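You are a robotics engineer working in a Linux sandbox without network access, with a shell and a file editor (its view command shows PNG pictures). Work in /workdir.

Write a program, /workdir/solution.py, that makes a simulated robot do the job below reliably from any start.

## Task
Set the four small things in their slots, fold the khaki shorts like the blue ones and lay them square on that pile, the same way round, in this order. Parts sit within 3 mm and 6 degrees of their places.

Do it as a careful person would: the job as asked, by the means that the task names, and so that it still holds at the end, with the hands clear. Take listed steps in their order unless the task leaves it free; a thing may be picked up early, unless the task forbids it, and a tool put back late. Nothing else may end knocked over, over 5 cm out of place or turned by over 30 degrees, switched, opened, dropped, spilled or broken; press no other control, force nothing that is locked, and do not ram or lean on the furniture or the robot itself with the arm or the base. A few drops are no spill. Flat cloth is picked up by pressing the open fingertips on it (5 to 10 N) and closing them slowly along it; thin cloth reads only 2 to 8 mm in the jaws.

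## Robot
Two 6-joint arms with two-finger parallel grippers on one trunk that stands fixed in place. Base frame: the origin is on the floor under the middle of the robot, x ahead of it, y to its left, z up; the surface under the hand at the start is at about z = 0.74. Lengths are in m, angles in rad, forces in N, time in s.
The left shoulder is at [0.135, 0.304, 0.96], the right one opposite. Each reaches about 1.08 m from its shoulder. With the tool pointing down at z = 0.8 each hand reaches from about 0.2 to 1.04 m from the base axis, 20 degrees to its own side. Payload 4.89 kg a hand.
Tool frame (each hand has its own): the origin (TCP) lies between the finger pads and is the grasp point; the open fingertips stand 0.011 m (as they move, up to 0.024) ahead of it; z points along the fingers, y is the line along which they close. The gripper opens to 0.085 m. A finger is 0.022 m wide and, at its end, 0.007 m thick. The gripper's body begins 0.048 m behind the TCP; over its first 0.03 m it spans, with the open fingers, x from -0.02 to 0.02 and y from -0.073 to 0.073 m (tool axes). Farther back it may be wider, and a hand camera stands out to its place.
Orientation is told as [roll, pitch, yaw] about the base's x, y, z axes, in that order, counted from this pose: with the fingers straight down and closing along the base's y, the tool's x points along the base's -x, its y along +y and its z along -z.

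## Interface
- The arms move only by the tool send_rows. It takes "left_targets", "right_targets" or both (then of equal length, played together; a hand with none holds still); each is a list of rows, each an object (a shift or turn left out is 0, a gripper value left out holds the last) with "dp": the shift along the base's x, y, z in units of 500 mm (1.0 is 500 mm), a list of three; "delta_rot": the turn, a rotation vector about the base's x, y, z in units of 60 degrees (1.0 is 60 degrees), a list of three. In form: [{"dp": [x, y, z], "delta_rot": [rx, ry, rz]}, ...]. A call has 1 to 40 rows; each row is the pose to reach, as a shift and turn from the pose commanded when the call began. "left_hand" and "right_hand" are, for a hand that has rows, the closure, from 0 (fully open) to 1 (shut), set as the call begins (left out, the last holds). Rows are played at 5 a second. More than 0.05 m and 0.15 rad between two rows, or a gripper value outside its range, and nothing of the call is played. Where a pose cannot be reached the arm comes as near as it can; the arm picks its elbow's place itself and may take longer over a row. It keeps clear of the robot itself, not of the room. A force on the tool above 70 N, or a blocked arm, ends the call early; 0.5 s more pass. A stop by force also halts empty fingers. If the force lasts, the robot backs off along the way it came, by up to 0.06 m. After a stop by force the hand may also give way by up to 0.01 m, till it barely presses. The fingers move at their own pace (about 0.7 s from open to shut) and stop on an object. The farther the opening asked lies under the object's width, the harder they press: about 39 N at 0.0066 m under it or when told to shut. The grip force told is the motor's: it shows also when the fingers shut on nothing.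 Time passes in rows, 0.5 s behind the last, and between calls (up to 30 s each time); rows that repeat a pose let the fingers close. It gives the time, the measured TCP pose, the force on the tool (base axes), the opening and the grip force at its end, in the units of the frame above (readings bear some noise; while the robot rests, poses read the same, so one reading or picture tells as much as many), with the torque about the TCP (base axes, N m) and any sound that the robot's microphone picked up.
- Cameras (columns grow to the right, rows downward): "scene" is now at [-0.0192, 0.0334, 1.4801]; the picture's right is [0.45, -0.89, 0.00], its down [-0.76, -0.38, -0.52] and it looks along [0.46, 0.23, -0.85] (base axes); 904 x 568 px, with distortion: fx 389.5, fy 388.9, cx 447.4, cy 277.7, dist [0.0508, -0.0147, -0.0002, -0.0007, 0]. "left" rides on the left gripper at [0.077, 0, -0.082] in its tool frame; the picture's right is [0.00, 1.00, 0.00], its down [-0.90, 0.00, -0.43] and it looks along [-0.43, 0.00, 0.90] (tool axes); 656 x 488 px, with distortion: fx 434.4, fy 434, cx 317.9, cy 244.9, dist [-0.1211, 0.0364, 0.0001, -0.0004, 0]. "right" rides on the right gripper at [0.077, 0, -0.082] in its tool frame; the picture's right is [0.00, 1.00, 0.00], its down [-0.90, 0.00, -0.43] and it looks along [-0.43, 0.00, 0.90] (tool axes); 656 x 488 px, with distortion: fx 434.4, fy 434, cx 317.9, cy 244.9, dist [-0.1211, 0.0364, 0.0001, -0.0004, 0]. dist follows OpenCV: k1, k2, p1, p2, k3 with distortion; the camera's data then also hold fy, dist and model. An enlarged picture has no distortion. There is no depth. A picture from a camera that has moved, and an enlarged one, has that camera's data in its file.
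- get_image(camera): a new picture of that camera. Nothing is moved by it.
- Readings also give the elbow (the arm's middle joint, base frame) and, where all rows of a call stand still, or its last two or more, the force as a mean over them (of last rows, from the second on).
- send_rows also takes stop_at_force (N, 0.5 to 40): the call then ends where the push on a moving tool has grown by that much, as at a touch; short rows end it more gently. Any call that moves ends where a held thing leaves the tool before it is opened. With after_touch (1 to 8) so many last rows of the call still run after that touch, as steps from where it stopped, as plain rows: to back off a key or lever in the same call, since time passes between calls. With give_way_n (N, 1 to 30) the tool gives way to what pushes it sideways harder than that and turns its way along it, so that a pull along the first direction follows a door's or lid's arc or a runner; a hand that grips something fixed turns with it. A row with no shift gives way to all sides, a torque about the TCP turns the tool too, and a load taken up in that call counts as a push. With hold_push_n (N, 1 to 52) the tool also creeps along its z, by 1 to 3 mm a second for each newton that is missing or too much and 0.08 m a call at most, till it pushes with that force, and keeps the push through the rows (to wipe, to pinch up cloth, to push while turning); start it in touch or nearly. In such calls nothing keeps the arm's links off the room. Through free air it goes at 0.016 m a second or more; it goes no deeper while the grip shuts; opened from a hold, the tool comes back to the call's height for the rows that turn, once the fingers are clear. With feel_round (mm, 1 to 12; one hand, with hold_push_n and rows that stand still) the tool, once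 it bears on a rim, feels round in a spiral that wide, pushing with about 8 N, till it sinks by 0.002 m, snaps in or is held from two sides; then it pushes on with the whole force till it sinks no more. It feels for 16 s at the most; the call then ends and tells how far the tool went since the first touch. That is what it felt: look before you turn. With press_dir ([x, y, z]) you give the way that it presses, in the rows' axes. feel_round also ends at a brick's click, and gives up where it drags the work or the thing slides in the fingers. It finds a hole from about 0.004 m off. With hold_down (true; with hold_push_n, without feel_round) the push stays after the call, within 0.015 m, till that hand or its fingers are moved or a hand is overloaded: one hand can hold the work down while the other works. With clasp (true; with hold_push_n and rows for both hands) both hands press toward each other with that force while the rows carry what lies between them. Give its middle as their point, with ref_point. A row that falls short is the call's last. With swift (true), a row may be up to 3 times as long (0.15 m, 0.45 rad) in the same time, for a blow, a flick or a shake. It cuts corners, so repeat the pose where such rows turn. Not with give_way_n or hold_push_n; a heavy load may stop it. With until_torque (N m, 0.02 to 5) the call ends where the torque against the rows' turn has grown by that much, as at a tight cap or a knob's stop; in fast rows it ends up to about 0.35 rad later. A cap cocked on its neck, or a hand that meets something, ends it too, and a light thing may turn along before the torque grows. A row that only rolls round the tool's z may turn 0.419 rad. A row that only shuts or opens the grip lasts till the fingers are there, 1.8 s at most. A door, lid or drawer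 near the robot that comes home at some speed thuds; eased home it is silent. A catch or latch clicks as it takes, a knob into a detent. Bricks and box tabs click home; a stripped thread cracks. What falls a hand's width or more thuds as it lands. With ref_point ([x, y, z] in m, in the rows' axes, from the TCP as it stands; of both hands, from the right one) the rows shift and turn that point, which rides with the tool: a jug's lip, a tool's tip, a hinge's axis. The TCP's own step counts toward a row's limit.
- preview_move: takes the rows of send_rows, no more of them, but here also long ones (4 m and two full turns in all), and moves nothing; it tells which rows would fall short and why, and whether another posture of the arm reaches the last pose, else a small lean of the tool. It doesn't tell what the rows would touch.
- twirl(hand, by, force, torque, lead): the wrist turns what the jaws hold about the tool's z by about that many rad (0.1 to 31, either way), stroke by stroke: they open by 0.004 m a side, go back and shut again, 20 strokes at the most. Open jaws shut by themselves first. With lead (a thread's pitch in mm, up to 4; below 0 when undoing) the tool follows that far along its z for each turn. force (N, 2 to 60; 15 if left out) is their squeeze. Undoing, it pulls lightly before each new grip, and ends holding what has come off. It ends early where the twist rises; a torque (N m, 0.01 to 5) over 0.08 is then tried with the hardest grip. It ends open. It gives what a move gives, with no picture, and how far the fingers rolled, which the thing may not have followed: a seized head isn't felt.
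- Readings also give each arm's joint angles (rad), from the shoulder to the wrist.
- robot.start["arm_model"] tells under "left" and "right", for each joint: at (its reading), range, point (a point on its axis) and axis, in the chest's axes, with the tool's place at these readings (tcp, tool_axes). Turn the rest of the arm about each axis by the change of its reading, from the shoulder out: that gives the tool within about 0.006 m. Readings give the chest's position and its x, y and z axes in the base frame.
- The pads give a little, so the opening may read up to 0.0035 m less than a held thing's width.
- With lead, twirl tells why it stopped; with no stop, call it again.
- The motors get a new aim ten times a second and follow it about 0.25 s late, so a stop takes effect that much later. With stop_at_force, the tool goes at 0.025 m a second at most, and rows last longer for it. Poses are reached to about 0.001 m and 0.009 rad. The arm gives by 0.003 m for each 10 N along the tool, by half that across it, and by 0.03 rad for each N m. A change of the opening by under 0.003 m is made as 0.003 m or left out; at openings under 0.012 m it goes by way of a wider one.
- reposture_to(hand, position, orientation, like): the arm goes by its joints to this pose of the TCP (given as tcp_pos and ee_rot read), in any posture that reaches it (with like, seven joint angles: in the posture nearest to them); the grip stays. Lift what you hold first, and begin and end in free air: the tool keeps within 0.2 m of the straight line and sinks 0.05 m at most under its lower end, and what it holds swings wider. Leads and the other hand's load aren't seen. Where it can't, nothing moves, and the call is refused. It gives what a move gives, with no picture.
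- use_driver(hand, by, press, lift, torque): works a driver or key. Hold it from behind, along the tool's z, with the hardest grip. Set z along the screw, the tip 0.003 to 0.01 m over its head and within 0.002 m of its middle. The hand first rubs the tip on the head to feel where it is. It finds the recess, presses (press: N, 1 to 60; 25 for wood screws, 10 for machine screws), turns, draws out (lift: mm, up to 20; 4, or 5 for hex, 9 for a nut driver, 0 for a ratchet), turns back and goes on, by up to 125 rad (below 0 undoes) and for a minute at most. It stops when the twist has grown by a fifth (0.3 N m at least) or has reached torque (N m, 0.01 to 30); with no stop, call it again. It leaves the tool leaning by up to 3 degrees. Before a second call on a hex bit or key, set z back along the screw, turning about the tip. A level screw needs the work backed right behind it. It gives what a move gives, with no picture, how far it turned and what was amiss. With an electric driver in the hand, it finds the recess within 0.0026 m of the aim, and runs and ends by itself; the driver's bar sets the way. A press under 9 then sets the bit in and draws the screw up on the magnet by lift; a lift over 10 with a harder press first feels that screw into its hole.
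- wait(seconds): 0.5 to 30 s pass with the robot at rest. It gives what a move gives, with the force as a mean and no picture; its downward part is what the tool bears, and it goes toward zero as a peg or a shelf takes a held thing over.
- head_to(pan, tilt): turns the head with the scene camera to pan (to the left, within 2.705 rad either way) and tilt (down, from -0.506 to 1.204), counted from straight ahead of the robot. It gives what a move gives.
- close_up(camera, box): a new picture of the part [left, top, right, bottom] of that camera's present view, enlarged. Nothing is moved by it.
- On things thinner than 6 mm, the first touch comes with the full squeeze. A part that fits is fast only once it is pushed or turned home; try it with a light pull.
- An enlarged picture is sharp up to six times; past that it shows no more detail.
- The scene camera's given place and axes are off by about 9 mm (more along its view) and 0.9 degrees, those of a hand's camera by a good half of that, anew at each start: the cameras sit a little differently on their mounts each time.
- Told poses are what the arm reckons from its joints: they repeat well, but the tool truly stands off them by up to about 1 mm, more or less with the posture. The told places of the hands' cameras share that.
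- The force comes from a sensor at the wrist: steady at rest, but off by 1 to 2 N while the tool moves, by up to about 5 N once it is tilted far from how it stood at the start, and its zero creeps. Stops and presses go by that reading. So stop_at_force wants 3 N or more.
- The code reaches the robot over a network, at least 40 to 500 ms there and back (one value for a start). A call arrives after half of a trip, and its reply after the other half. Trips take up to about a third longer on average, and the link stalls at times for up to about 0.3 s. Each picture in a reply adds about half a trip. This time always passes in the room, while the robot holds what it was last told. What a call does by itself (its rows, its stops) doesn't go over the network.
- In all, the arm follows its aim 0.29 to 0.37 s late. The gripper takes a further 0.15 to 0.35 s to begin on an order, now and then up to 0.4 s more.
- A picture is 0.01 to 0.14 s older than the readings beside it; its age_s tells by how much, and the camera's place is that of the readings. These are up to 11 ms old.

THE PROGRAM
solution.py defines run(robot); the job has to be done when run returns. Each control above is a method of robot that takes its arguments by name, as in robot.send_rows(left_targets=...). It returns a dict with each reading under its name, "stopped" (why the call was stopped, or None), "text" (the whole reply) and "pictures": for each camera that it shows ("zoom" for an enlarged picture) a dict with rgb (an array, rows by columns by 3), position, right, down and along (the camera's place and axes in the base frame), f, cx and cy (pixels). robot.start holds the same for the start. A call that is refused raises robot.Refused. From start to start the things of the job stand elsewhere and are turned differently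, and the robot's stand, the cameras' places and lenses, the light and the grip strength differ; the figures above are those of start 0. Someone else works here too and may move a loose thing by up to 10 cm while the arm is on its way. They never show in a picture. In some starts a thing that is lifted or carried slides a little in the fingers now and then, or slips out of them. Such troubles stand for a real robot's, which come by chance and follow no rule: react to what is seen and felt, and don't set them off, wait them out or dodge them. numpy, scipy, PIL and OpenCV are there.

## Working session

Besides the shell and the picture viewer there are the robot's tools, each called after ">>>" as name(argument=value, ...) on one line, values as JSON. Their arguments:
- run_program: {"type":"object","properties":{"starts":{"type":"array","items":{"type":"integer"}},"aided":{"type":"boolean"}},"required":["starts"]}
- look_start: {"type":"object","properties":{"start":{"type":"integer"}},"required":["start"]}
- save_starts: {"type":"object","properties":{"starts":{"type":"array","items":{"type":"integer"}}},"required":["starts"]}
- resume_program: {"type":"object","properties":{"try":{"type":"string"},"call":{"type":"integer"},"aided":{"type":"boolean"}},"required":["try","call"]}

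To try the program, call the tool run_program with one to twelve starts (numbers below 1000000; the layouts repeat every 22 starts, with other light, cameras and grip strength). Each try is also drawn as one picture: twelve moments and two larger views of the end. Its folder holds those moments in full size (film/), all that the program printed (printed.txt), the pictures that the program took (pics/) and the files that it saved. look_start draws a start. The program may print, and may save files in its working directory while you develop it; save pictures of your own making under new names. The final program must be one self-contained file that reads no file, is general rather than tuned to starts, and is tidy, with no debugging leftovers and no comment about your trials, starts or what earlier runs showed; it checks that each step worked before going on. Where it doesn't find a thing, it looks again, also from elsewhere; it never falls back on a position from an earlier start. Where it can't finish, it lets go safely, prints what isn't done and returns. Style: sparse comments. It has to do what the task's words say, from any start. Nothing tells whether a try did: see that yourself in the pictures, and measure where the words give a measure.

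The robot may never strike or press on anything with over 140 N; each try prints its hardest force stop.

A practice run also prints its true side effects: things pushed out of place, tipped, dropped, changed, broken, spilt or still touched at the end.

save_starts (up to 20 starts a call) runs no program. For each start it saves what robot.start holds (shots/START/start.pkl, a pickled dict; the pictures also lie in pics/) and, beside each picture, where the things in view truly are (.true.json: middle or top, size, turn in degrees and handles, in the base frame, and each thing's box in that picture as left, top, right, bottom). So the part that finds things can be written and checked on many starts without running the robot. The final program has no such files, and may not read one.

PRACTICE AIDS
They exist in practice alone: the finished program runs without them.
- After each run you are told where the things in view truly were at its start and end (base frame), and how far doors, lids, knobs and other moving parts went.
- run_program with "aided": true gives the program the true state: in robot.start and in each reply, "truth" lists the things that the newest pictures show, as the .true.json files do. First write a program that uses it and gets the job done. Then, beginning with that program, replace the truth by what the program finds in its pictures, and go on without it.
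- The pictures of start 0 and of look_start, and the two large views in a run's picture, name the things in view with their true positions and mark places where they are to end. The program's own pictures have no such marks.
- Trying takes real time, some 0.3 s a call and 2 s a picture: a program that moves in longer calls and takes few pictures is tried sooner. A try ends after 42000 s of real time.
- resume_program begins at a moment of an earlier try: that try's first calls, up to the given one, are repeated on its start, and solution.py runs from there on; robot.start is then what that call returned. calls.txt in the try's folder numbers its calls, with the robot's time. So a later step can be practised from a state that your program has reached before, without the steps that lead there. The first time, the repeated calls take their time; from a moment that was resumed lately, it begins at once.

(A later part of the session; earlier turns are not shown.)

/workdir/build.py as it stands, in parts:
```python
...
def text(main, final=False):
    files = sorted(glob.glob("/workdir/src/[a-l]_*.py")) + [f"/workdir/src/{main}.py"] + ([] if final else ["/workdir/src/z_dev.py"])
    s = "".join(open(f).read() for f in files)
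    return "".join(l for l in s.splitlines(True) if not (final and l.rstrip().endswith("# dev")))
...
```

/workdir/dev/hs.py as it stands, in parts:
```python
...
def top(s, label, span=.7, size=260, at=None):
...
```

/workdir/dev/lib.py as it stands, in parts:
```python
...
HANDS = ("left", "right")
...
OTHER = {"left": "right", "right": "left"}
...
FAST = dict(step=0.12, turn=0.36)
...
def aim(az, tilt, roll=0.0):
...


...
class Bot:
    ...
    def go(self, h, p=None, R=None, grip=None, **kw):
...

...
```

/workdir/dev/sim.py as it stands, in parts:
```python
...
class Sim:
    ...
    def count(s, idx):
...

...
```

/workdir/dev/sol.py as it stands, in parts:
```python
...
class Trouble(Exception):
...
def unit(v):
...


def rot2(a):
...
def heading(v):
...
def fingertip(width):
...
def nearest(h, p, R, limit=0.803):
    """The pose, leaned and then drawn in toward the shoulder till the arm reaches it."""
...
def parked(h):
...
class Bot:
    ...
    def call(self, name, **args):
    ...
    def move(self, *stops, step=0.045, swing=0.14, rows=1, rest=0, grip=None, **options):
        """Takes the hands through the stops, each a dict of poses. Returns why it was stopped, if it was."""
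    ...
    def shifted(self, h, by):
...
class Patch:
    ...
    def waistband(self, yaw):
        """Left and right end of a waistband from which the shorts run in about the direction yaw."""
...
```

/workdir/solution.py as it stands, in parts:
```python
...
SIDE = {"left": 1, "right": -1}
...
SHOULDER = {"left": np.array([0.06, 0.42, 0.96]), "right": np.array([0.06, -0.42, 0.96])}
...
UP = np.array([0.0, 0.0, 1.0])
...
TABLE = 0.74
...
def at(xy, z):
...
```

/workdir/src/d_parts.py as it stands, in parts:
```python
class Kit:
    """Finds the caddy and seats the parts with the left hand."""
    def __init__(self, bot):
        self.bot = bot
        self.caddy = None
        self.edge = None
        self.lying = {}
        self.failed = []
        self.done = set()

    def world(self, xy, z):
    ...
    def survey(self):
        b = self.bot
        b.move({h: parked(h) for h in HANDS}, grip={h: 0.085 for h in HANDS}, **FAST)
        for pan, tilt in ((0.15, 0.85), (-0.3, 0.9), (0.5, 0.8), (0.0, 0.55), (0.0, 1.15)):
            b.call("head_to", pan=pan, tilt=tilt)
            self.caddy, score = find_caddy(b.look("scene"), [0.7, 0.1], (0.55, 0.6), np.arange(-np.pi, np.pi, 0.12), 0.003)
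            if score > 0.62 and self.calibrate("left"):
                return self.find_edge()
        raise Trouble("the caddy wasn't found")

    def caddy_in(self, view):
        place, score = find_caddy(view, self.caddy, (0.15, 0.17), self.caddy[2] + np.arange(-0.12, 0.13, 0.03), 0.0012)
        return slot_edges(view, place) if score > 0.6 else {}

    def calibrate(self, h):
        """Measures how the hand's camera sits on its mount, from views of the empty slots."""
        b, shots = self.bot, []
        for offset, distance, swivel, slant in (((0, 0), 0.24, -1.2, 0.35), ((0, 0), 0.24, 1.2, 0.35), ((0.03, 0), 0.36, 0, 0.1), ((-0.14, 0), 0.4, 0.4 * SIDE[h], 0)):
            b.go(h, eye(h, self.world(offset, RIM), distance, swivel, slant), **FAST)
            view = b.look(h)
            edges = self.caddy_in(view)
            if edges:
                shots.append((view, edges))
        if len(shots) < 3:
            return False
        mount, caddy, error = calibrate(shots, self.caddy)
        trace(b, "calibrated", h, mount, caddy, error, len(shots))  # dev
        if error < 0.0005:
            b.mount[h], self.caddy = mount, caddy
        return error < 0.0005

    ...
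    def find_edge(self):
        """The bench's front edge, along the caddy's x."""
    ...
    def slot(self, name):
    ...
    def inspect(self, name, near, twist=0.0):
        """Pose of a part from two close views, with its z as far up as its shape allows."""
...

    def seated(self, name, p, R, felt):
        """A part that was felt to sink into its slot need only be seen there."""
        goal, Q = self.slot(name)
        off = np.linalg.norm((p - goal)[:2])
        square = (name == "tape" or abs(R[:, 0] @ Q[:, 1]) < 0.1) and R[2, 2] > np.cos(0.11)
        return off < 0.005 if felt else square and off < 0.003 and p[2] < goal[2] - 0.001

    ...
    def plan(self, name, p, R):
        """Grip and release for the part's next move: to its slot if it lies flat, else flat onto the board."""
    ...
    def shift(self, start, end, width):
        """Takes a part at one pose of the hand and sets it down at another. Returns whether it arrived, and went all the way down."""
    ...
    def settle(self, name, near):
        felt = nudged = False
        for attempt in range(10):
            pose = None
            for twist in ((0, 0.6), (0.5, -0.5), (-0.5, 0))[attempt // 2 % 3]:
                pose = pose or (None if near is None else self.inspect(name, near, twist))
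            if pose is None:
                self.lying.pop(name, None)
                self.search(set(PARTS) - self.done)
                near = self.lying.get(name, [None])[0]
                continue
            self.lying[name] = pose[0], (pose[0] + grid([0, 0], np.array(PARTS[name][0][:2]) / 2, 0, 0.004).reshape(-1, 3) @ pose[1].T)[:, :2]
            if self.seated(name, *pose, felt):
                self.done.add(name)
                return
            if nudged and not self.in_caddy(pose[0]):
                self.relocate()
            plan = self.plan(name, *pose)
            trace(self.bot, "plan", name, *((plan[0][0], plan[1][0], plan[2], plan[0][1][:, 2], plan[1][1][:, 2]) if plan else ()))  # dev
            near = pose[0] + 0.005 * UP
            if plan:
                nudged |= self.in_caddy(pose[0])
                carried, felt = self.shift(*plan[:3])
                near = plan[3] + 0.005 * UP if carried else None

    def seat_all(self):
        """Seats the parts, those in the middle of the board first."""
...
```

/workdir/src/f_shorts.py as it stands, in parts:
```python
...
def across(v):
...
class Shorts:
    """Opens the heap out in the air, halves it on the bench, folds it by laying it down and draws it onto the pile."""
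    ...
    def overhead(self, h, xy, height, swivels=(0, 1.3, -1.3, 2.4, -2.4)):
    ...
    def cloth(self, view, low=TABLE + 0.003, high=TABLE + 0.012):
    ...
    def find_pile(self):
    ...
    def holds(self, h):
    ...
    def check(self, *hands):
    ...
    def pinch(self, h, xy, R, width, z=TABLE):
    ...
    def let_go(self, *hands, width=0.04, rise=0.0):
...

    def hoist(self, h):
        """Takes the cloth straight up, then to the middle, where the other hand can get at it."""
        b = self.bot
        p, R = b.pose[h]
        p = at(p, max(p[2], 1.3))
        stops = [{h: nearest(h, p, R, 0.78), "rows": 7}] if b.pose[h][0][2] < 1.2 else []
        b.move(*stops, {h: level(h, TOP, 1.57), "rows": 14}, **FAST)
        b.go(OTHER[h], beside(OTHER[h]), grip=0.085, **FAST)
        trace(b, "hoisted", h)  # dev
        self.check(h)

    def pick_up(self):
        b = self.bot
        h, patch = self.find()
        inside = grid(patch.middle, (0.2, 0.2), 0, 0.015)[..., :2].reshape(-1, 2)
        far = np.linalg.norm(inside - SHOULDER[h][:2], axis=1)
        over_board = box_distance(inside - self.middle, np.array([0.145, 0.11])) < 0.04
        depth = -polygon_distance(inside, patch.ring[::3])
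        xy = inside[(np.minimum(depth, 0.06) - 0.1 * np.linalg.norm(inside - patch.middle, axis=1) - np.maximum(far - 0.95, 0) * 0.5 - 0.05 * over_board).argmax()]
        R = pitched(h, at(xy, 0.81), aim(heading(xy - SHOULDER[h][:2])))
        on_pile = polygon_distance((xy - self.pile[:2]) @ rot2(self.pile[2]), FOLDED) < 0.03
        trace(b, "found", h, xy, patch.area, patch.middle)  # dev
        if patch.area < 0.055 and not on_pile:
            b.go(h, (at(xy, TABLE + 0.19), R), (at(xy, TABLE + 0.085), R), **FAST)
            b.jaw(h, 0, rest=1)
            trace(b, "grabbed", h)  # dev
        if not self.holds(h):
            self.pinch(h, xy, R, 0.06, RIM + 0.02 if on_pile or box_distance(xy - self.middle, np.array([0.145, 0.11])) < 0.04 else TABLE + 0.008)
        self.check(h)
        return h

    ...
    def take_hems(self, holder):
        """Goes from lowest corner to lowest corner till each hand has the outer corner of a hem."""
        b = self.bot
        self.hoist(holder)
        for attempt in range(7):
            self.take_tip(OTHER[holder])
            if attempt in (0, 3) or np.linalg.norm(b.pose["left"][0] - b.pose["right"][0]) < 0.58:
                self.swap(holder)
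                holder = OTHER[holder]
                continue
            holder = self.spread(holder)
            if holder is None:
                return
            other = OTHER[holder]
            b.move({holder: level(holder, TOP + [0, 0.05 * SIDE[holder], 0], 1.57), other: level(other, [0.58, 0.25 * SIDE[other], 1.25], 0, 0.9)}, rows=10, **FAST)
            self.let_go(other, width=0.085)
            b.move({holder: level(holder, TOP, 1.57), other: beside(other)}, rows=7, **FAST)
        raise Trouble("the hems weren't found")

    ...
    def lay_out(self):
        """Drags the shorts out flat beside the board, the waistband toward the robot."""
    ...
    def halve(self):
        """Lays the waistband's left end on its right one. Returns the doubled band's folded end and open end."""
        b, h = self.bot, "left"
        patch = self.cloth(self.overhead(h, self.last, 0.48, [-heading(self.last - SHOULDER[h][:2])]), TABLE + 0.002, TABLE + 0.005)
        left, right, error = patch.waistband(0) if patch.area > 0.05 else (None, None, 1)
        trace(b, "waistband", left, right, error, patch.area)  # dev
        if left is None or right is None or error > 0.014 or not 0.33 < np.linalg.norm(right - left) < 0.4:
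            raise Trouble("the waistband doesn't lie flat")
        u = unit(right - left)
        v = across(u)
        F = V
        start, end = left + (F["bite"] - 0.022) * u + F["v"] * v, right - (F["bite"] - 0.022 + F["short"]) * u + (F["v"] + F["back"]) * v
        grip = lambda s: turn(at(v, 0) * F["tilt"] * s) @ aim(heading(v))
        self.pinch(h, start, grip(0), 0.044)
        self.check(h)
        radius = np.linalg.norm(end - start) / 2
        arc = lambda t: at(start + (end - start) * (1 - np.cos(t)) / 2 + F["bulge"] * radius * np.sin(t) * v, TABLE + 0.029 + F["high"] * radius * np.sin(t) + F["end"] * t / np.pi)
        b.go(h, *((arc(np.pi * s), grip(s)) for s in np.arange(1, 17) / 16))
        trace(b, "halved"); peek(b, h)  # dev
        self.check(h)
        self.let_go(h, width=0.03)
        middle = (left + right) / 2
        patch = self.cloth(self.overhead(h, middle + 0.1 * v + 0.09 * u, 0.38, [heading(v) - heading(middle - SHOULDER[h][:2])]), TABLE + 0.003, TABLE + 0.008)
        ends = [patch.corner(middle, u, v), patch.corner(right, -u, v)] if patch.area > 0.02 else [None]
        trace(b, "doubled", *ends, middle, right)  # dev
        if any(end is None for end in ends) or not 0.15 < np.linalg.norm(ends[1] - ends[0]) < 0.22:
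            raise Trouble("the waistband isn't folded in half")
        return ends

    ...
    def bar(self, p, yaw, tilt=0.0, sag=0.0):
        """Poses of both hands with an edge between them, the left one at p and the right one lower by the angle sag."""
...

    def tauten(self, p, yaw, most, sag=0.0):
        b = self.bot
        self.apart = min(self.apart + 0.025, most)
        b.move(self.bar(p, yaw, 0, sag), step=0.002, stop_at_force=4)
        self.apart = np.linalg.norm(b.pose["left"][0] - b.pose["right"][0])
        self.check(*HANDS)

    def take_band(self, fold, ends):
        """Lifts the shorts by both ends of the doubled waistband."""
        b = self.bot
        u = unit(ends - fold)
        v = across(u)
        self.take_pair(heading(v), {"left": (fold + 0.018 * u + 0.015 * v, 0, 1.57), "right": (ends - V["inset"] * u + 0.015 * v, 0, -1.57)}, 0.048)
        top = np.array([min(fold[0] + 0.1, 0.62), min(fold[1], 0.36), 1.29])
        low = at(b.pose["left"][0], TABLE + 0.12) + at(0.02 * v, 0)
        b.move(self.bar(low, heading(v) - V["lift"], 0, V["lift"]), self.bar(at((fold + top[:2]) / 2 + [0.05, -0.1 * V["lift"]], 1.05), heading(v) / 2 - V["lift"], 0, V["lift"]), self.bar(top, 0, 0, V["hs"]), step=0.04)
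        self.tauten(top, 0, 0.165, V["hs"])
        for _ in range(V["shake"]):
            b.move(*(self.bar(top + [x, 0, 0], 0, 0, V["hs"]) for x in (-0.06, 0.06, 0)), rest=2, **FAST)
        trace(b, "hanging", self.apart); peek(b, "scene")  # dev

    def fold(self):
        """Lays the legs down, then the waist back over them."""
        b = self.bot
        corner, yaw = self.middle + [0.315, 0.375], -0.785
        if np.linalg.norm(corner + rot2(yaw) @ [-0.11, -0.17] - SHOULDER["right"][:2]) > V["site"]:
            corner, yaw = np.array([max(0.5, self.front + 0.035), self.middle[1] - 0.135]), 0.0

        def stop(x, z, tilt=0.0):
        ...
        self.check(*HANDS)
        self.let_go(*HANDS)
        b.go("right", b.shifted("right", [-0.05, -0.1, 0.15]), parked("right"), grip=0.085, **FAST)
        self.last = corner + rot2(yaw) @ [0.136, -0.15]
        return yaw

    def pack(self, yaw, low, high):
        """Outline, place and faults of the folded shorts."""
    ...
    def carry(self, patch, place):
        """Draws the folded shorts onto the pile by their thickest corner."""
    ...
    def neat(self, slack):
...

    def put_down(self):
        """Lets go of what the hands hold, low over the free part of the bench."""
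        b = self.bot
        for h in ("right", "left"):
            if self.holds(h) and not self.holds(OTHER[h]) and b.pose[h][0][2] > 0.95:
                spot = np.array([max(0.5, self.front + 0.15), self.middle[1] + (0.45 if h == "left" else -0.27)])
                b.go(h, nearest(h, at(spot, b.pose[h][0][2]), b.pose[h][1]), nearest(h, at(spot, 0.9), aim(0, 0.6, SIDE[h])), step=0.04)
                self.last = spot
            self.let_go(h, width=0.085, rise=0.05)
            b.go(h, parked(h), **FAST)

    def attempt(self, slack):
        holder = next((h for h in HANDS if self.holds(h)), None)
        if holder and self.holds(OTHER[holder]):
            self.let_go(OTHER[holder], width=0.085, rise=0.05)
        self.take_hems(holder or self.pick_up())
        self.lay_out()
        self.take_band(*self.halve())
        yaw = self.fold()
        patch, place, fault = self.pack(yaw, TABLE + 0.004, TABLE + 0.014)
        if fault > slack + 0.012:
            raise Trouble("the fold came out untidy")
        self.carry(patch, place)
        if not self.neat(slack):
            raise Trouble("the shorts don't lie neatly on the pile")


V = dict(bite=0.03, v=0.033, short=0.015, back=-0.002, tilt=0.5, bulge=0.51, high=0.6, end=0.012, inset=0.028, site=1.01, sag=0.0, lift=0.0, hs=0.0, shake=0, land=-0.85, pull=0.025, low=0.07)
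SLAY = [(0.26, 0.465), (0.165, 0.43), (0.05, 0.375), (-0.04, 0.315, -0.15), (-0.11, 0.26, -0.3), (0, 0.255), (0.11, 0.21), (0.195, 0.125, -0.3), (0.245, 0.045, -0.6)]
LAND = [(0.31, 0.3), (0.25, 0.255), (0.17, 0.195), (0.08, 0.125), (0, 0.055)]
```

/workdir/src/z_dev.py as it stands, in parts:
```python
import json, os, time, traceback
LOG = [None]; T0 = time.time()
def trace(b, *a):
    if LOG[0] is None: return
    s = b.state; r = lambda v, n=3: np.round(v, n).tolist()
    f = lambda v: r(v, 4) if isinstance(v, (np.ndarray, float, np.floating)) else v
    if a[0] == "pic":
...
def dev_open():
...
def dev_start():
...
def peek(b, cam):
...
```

View /workdir/pics/m.png

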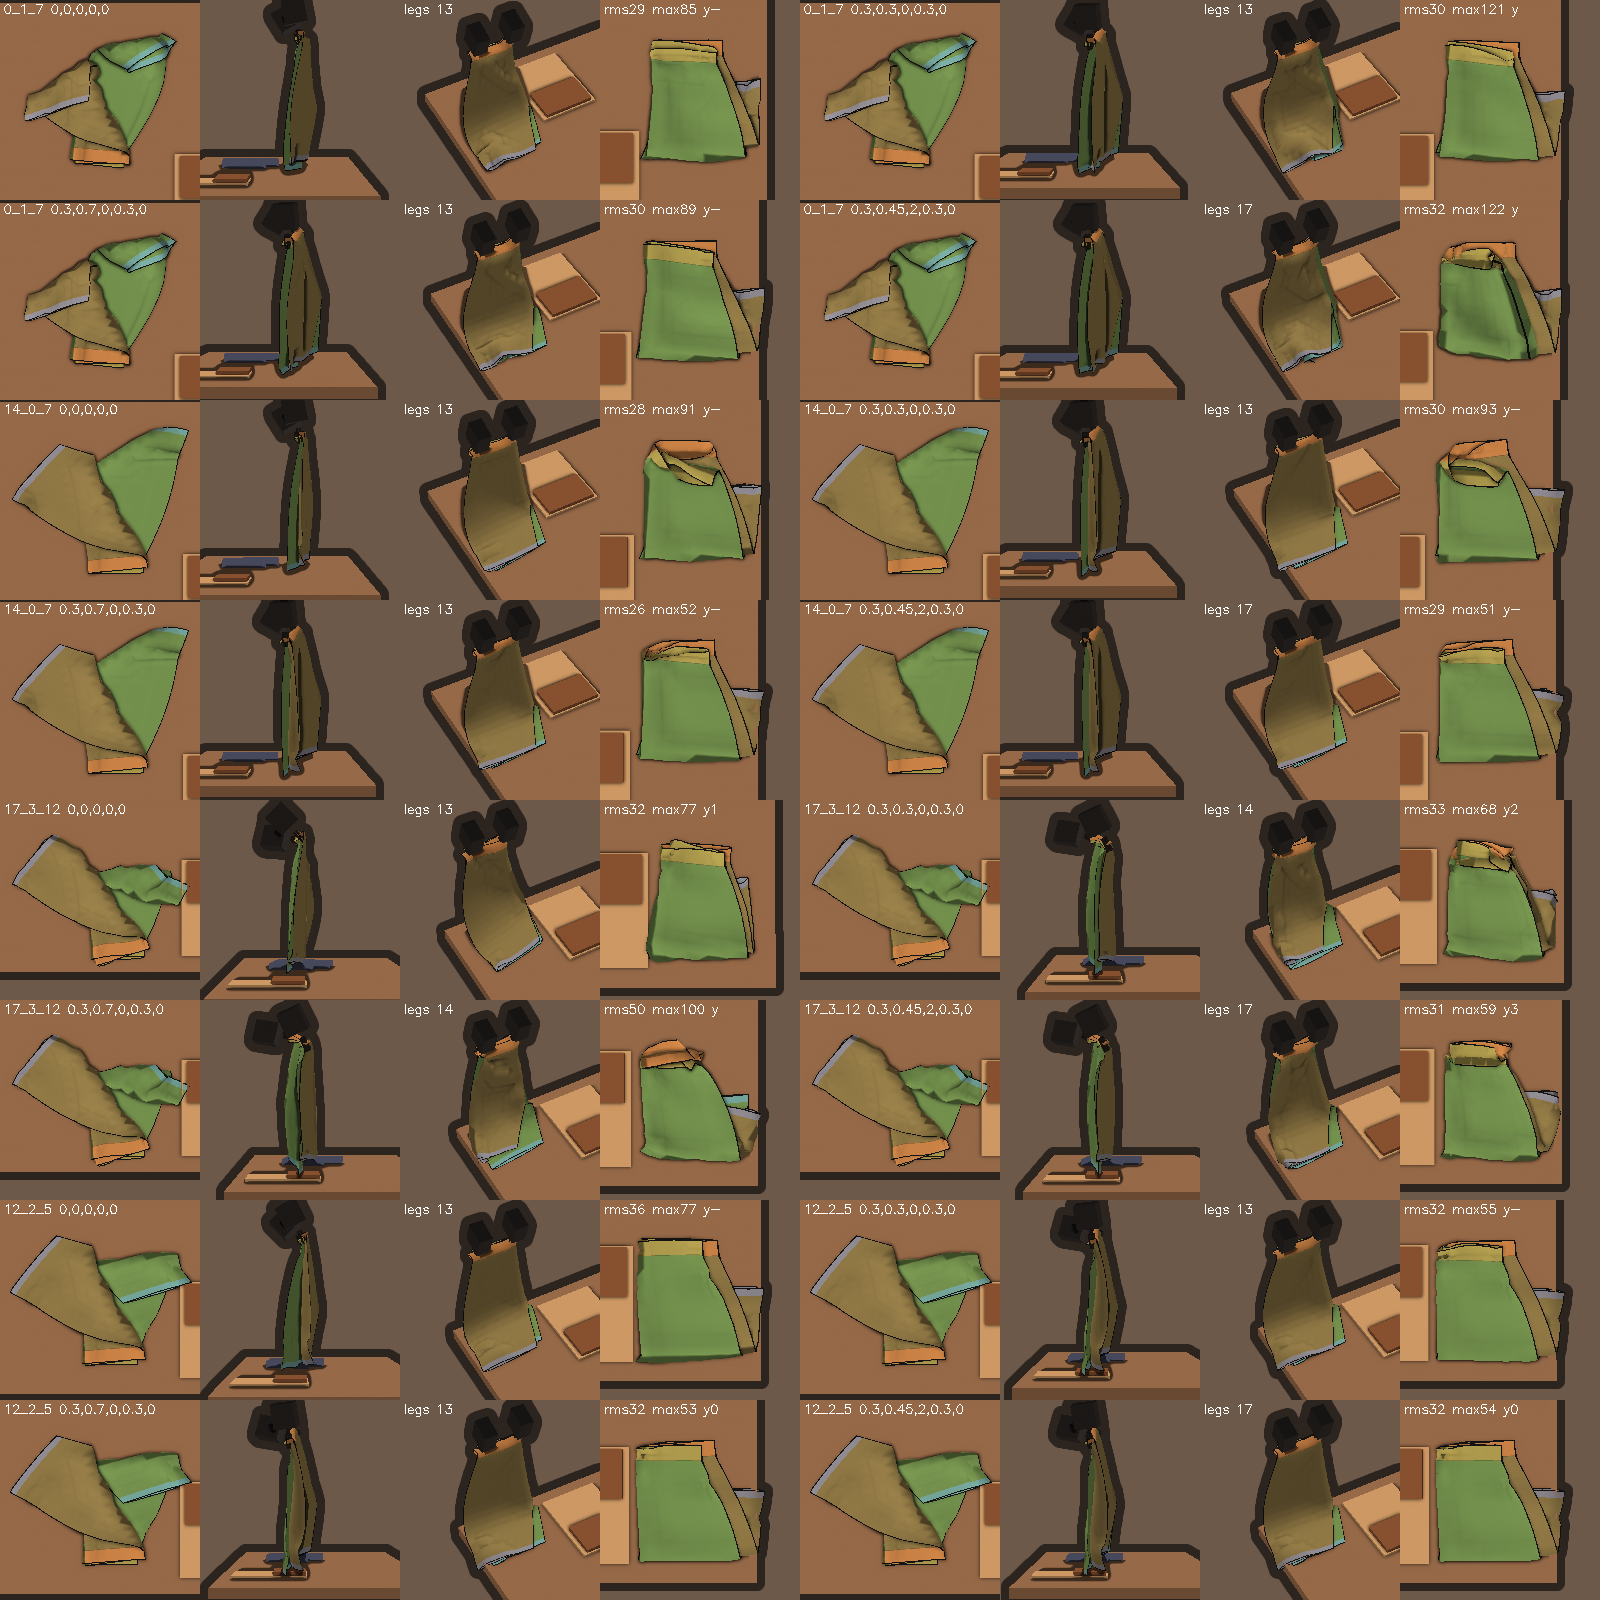

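```bash
cd /workdir
python3 - <<'E'
s = open("src/f_shorts.py").read()
def rep(a, b):
    global s
    assert s.count(a) == 1, (a, s.count(a))
    s = s.replace(a, b)
# stroke
rep('''    def hoist(self, h):''', '''    def stroke_off(self, way, *hands, height=0.011):
        """Lets go, and strokes the pinched edge flat with the trailing finger."""
        b, width, stops = self.bot, 0.06, [{}, {}, {}]
        for h in hands:
            p, R = b.pose[h]
            tips = np.array([[x, y, fingertip(width)] for x in (-0.011, 0.011) for y in (-width / 2, width / 2)]) @ R.T
            for stop, ahead, rise in zip(stops, (0, 0.065, 0.07), (0, 0, 0.06)):
                stop[h] = at(p[:2] + ahead * way, TABLE + height + rise - tips[:, 2].min()), R
        b.move({**{h: b.pose[h] for h in hands}, "rows": 4}, {**stops[0], "rows": 2}, {**stops[1], "rows": 5}, stops[2], grip={h: width for h in hands})

    def hoist(self, h):''')
# half fold
a = s.index('''        b, h = self.bot, "left"
        patch = self.cloth(self.overhead(h, self.last, 0.48, [-heading'''); z = s.index("        middle = (left + right) / 2\n")
s = s[:a] + '''        b, h = self.bot, "left"
        for _ in range(2):
            patch = self.cloth(self.overhead(h, self.last, 0.48, [-heading(self.last - SHOULDER[h][:2])]), TABLE + 0.002, TABLE + 0.005)
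            left, right, error = patch.waistband(0) if patch.area > 0.05 else (None, None, 1)
            trace(b, "waistband", left, right, error, patch.area)  # dev
            if left is not None and right is not None:
                break
            self.last = self.last + [0.08, 0]
        if left is None or right is None or error > 0.014 or not 0.33 < np.linalg.norm(right - left) < 0.4:
            raise Trouble("the waistband doesn't lie flat")
        u = unit(right - left)
        v = across(u)
        start, end = left + (V["bite"] - 0.022) * u + V["v"] * v, right - (V["bite"] - 0.022 + V["short"]) * u + (V["v"] + V["back"]) * v
        self.pinch(h, start, aim(heading(v)), 0.044)
        self.check(h)
        radius = np.linalg.norm(end - start) / 2
        arc = lambda t: at(start + (end - start) * (1 - np.cos(t)) / 2 + 0.51 * radius * np.sin(t) * v, TABLE + 0.029 + 0.6 * radius * np.sin(t) + 0.012 * t / np.pi)
        b.go(h, *((arc(t), aim(heading(v))) for t in np.linspace(0, np.pi, 17)[1:]))
        trace(b, "halved"); peek(b, h)  # dev
        self.check(h)
        self.stroke_off(u, h, height=V["wipe"])
''' + s[z:]
# plain lift again
a = s.index('''        low = at(b.pose["left"][0], TABLE + 0.12)'''); z = s.index('''        trace(b, "hanging"''')
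s = s[:a] + '''        b.move(self.bar(at((fold + top[:2]) / 2 + [0.05, 0], 1.05), heading(v) / 2), self.bar(top, 0), step=0.04)
        self.tauten(top, 0, 0.17)
''' + s[z:]
rep("def tauten(self, p, yaw, most, sag=0.0):", "def tauten(self, p, yaw, most):"); rep("self.bar(p, yaw, 0, sag), step=0.002", "self.bar(p, yaw), step=0.002")
rep('''        self.let_go(*HANDS)
        b.go("right", b.shifted("right", [-0.05''', '''        self.stroke_off(rot2(yaw)[:, 0], *HANDS, height=V["wipe2"])
        b.go("right", b.shifted("right", [-0.05''')
rep("(0.11, 0.21), (0.195, 0.125, -0.3), (0.245, 0.045, -0.6)]", "(0.11, 0.21), (0.195, 0.125), (0.24, 0.045)]")
a = s.index("V = dict("); z = s.index("SLAY = [")
s = s[:a] + '''V = dict(bite=0.04, v=0.033, short=0.018, back=0.0, wipe=0.011, wipe2=0.012, inset=0.028, site=1.01, sag=0.0, land=-0.85, pull=0.025, low=0.07)
''' + s[z:]
rep("        for attempt in range(7):\n", "        for attempt in range(6):\n")
rep('''on_pile = polygon_distance''', '''on_pile = self.pile is not None and polygon_distance''')
a = s.index("    def put_down(self):"); z = s.index("V = dict(")
s = s[:a] + '''    def put_down(self):
        """Sets what the hands hold down on the free part of the bench, and parks them."""
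        b = self.bot
        for h in ("right", "left"):
            p, R = b.pose[h]
            if self.holds(h) and not self.holds(OTHER[h]) and p[2] > 0.95:
                self.last = np.array([max(0.55, self.front + 0.17), self.middle[1] + (0.42 if h == "left" else -0.27)])
                b.go(h, nearest(h, at(p, max(p[2], 1.5)), R, 0.78), nearest(h, at(self.last, 1.5), aim(0, 0.9, SIDE[h]), 0.78), rows=7, rest=3, **FAST)
                b.go(h, nearest(h, at(self.last, 0.86), aim(0, 0.3, SIDE[h])), rows=12, **FAST)
            self.let_go(h, width=0.085, rise=0.05)
            b.go(h, parked(h), **FAST)

    def attempt(self, slack):
        self.bot.call("head_to", pan=0, tilt=0.35)
        self.take_hems(self.pick_up())
        self.lay_out()
        self.find_pile()
        self.take_band(*self.halve())
        patch, place, fault = self.pack(self.fold(), TABLE + 0.004, TABLE + 0.014)
        if fault > slack + 0.012:
            raise Trouble("the fold came out untidy")
        self.carry(patch, place)
        if not self.neat(slack):
            raise Trouble("the shorts don't lie neatly on the pile")


''' + s[z:]
open("src/f_shorts.py", "w").write(s)

s = open("src/d_parts.py").read()
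rep('''        if error < 0.0005:
            b.mount[h], self.caddy = mount, caddy
''', '''        if error < 0.0005:
            b.mount[h], self.caddy = mount, caddy if h == "left" else self.caddy
''')
rep('''                return self.find_edge()
''', '''                self.find_edge()
                for h in HANDS:
                    b.go(h, b.shifted(h, 0.05 * UP), parked(h), **FAST)
                    if h == "left":
                        self.calibrate("right")
                return
''')
rep("        self.done = set()\n", "        self.done, self.felt = set(), set()\n")
rep("    def seated(self, name, p, R, felt):", "    def seated(self, name, p, R):")
rep("return off < 0.005 if felt else", "return off < 0.005 if name in self.felt else")
rep("        felt = nudged = False\n", "        nudged = False\n")
rep("if self.seated(name, *pose, felt):", "if self.seated(name, *pose):")
rep('''                carried, felt = self.shift(*plan[:3])
''', '''                carried, down = self.shift(*plan[:3])
                (self.felt.add if down else self.felt.discard)(name)
''')
s += '''
    def verify(self):
        """Looks whether the seated parts are still in their slots."""
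        for name in sorted(self.done):
            pose = self.inspect(name, self.slot(name)[0]) or self.inspect(name, self.slot(name)[0], 0.6)
            if pose is None or not self.seated(name, *pose):
                self.done.remove(name)
'''
open("src/d_parts.py", "w").write(s)
E
cat > src/m_dev1.py <<'E'


VARIANTS = {
    154: dict(), 155: dict(bite=.03, site=0), 156: dict(wipe=.008, wipe2=.009, sag=.2), 157: dict(wipe=.014, wipe2=.015), 158: dict(bite=.03, wipe=.008), 159: dict(sag=.2),
    160: dict(bite=.022, short=.02), 163: dict(bite=.03, wipe=.014, inset=.02), 164: dict(bite=.03, inset=.035), 166: dict(), 168: dict(wipe=.008, wipe2=.009, inset=.02), 169: dict(bite=.022, short=.02, sag=.2)}


def run(robot):
    dev_open(); V.update(VARIANTS.get(dev_start(), {}))
    try:
        b = Bot(robot); kit = Kit(b)
        kit.survey()
        kit.seat_all(); trace(b, "done", kit.done)
        sh = Shorts(b, kit); t0 = b.state["clock"]; LIMIT[0] = t0 + 270
        while b.state["clock"] - t0 < 125:
            try:
                sh.attempt(0.03); trace(b, "NEAT"); break
            except Trouble as e:
                trace(b, "TROUBLE", e); sh.put_down()
        LIMIT[0] = 1e9
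        b.go("left", b.shifted("left", 0.05 * UP), parked("left"), **FAST)
        kit.verify(); trace(b, "verified", kit.done)
    except Exception:
        LOG[0].write(traceback.format_exc()); print(traceback.format_exc()[-120:])
E
python3 - <<'E'
s = open("/workdir/src/z_dev.py").read()
s = s.replace("    if LOG[0] is None: return\n", "    if LOG[0] is None: return\n    if b.state['clock'] > LIMIT[0]: raise TimeoutError\n").replace("LOG = [None];", "LIMIT = [1e9]; LOG = [None];")
open("/workdir/src/z_dev.py", "w").write(s)
E
grep -n "def place" -A9 dev/sim.py | cut -c1-220; python3 -c "print([(s,s%22) for s in (154,155,156,157,158,159,160,163,164,166,168,169)])"
```

```text
40:    def place(s, layout):
41-        bx, by = s.board = BOARD[layout]; s.layout = layout
42-        px, py, a = PILE.get(layout) or (bx + s.rng.uniform(.01, .12), by + s.rng.uniform(.85, .89), s.rng.uniform(-15, 8))
43-        s.pile = (px, py, np.radians(a)); c, n = np.cos(s.pile[2]), np.sin(s.pile[2])
44-        L = lambda x, y: (px + c * x - n * y, py + n * x + c * y)
45-        s.B = [((bx - .194 + .4, by + .57, .72), (.8, 2.0, .04), 0), ((bx, by, .746), (.29, .22, .012), 0), ((bx + .078, by, .7595), (.124, .19, .015), 0),
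46-               ((*L(0, 0), .756), (.278, .317, .032), s.pile[2])]
47-        s.c.boxes(s.B)
48-
49-    def floor(s, P):
[(154, 0), (155, 1), (156, 2), (157, 3), (158, 4), (159, 5), (160, 6), (163, 9), (164, 10), (166, 12), (168, 14), (169, 15)]
```

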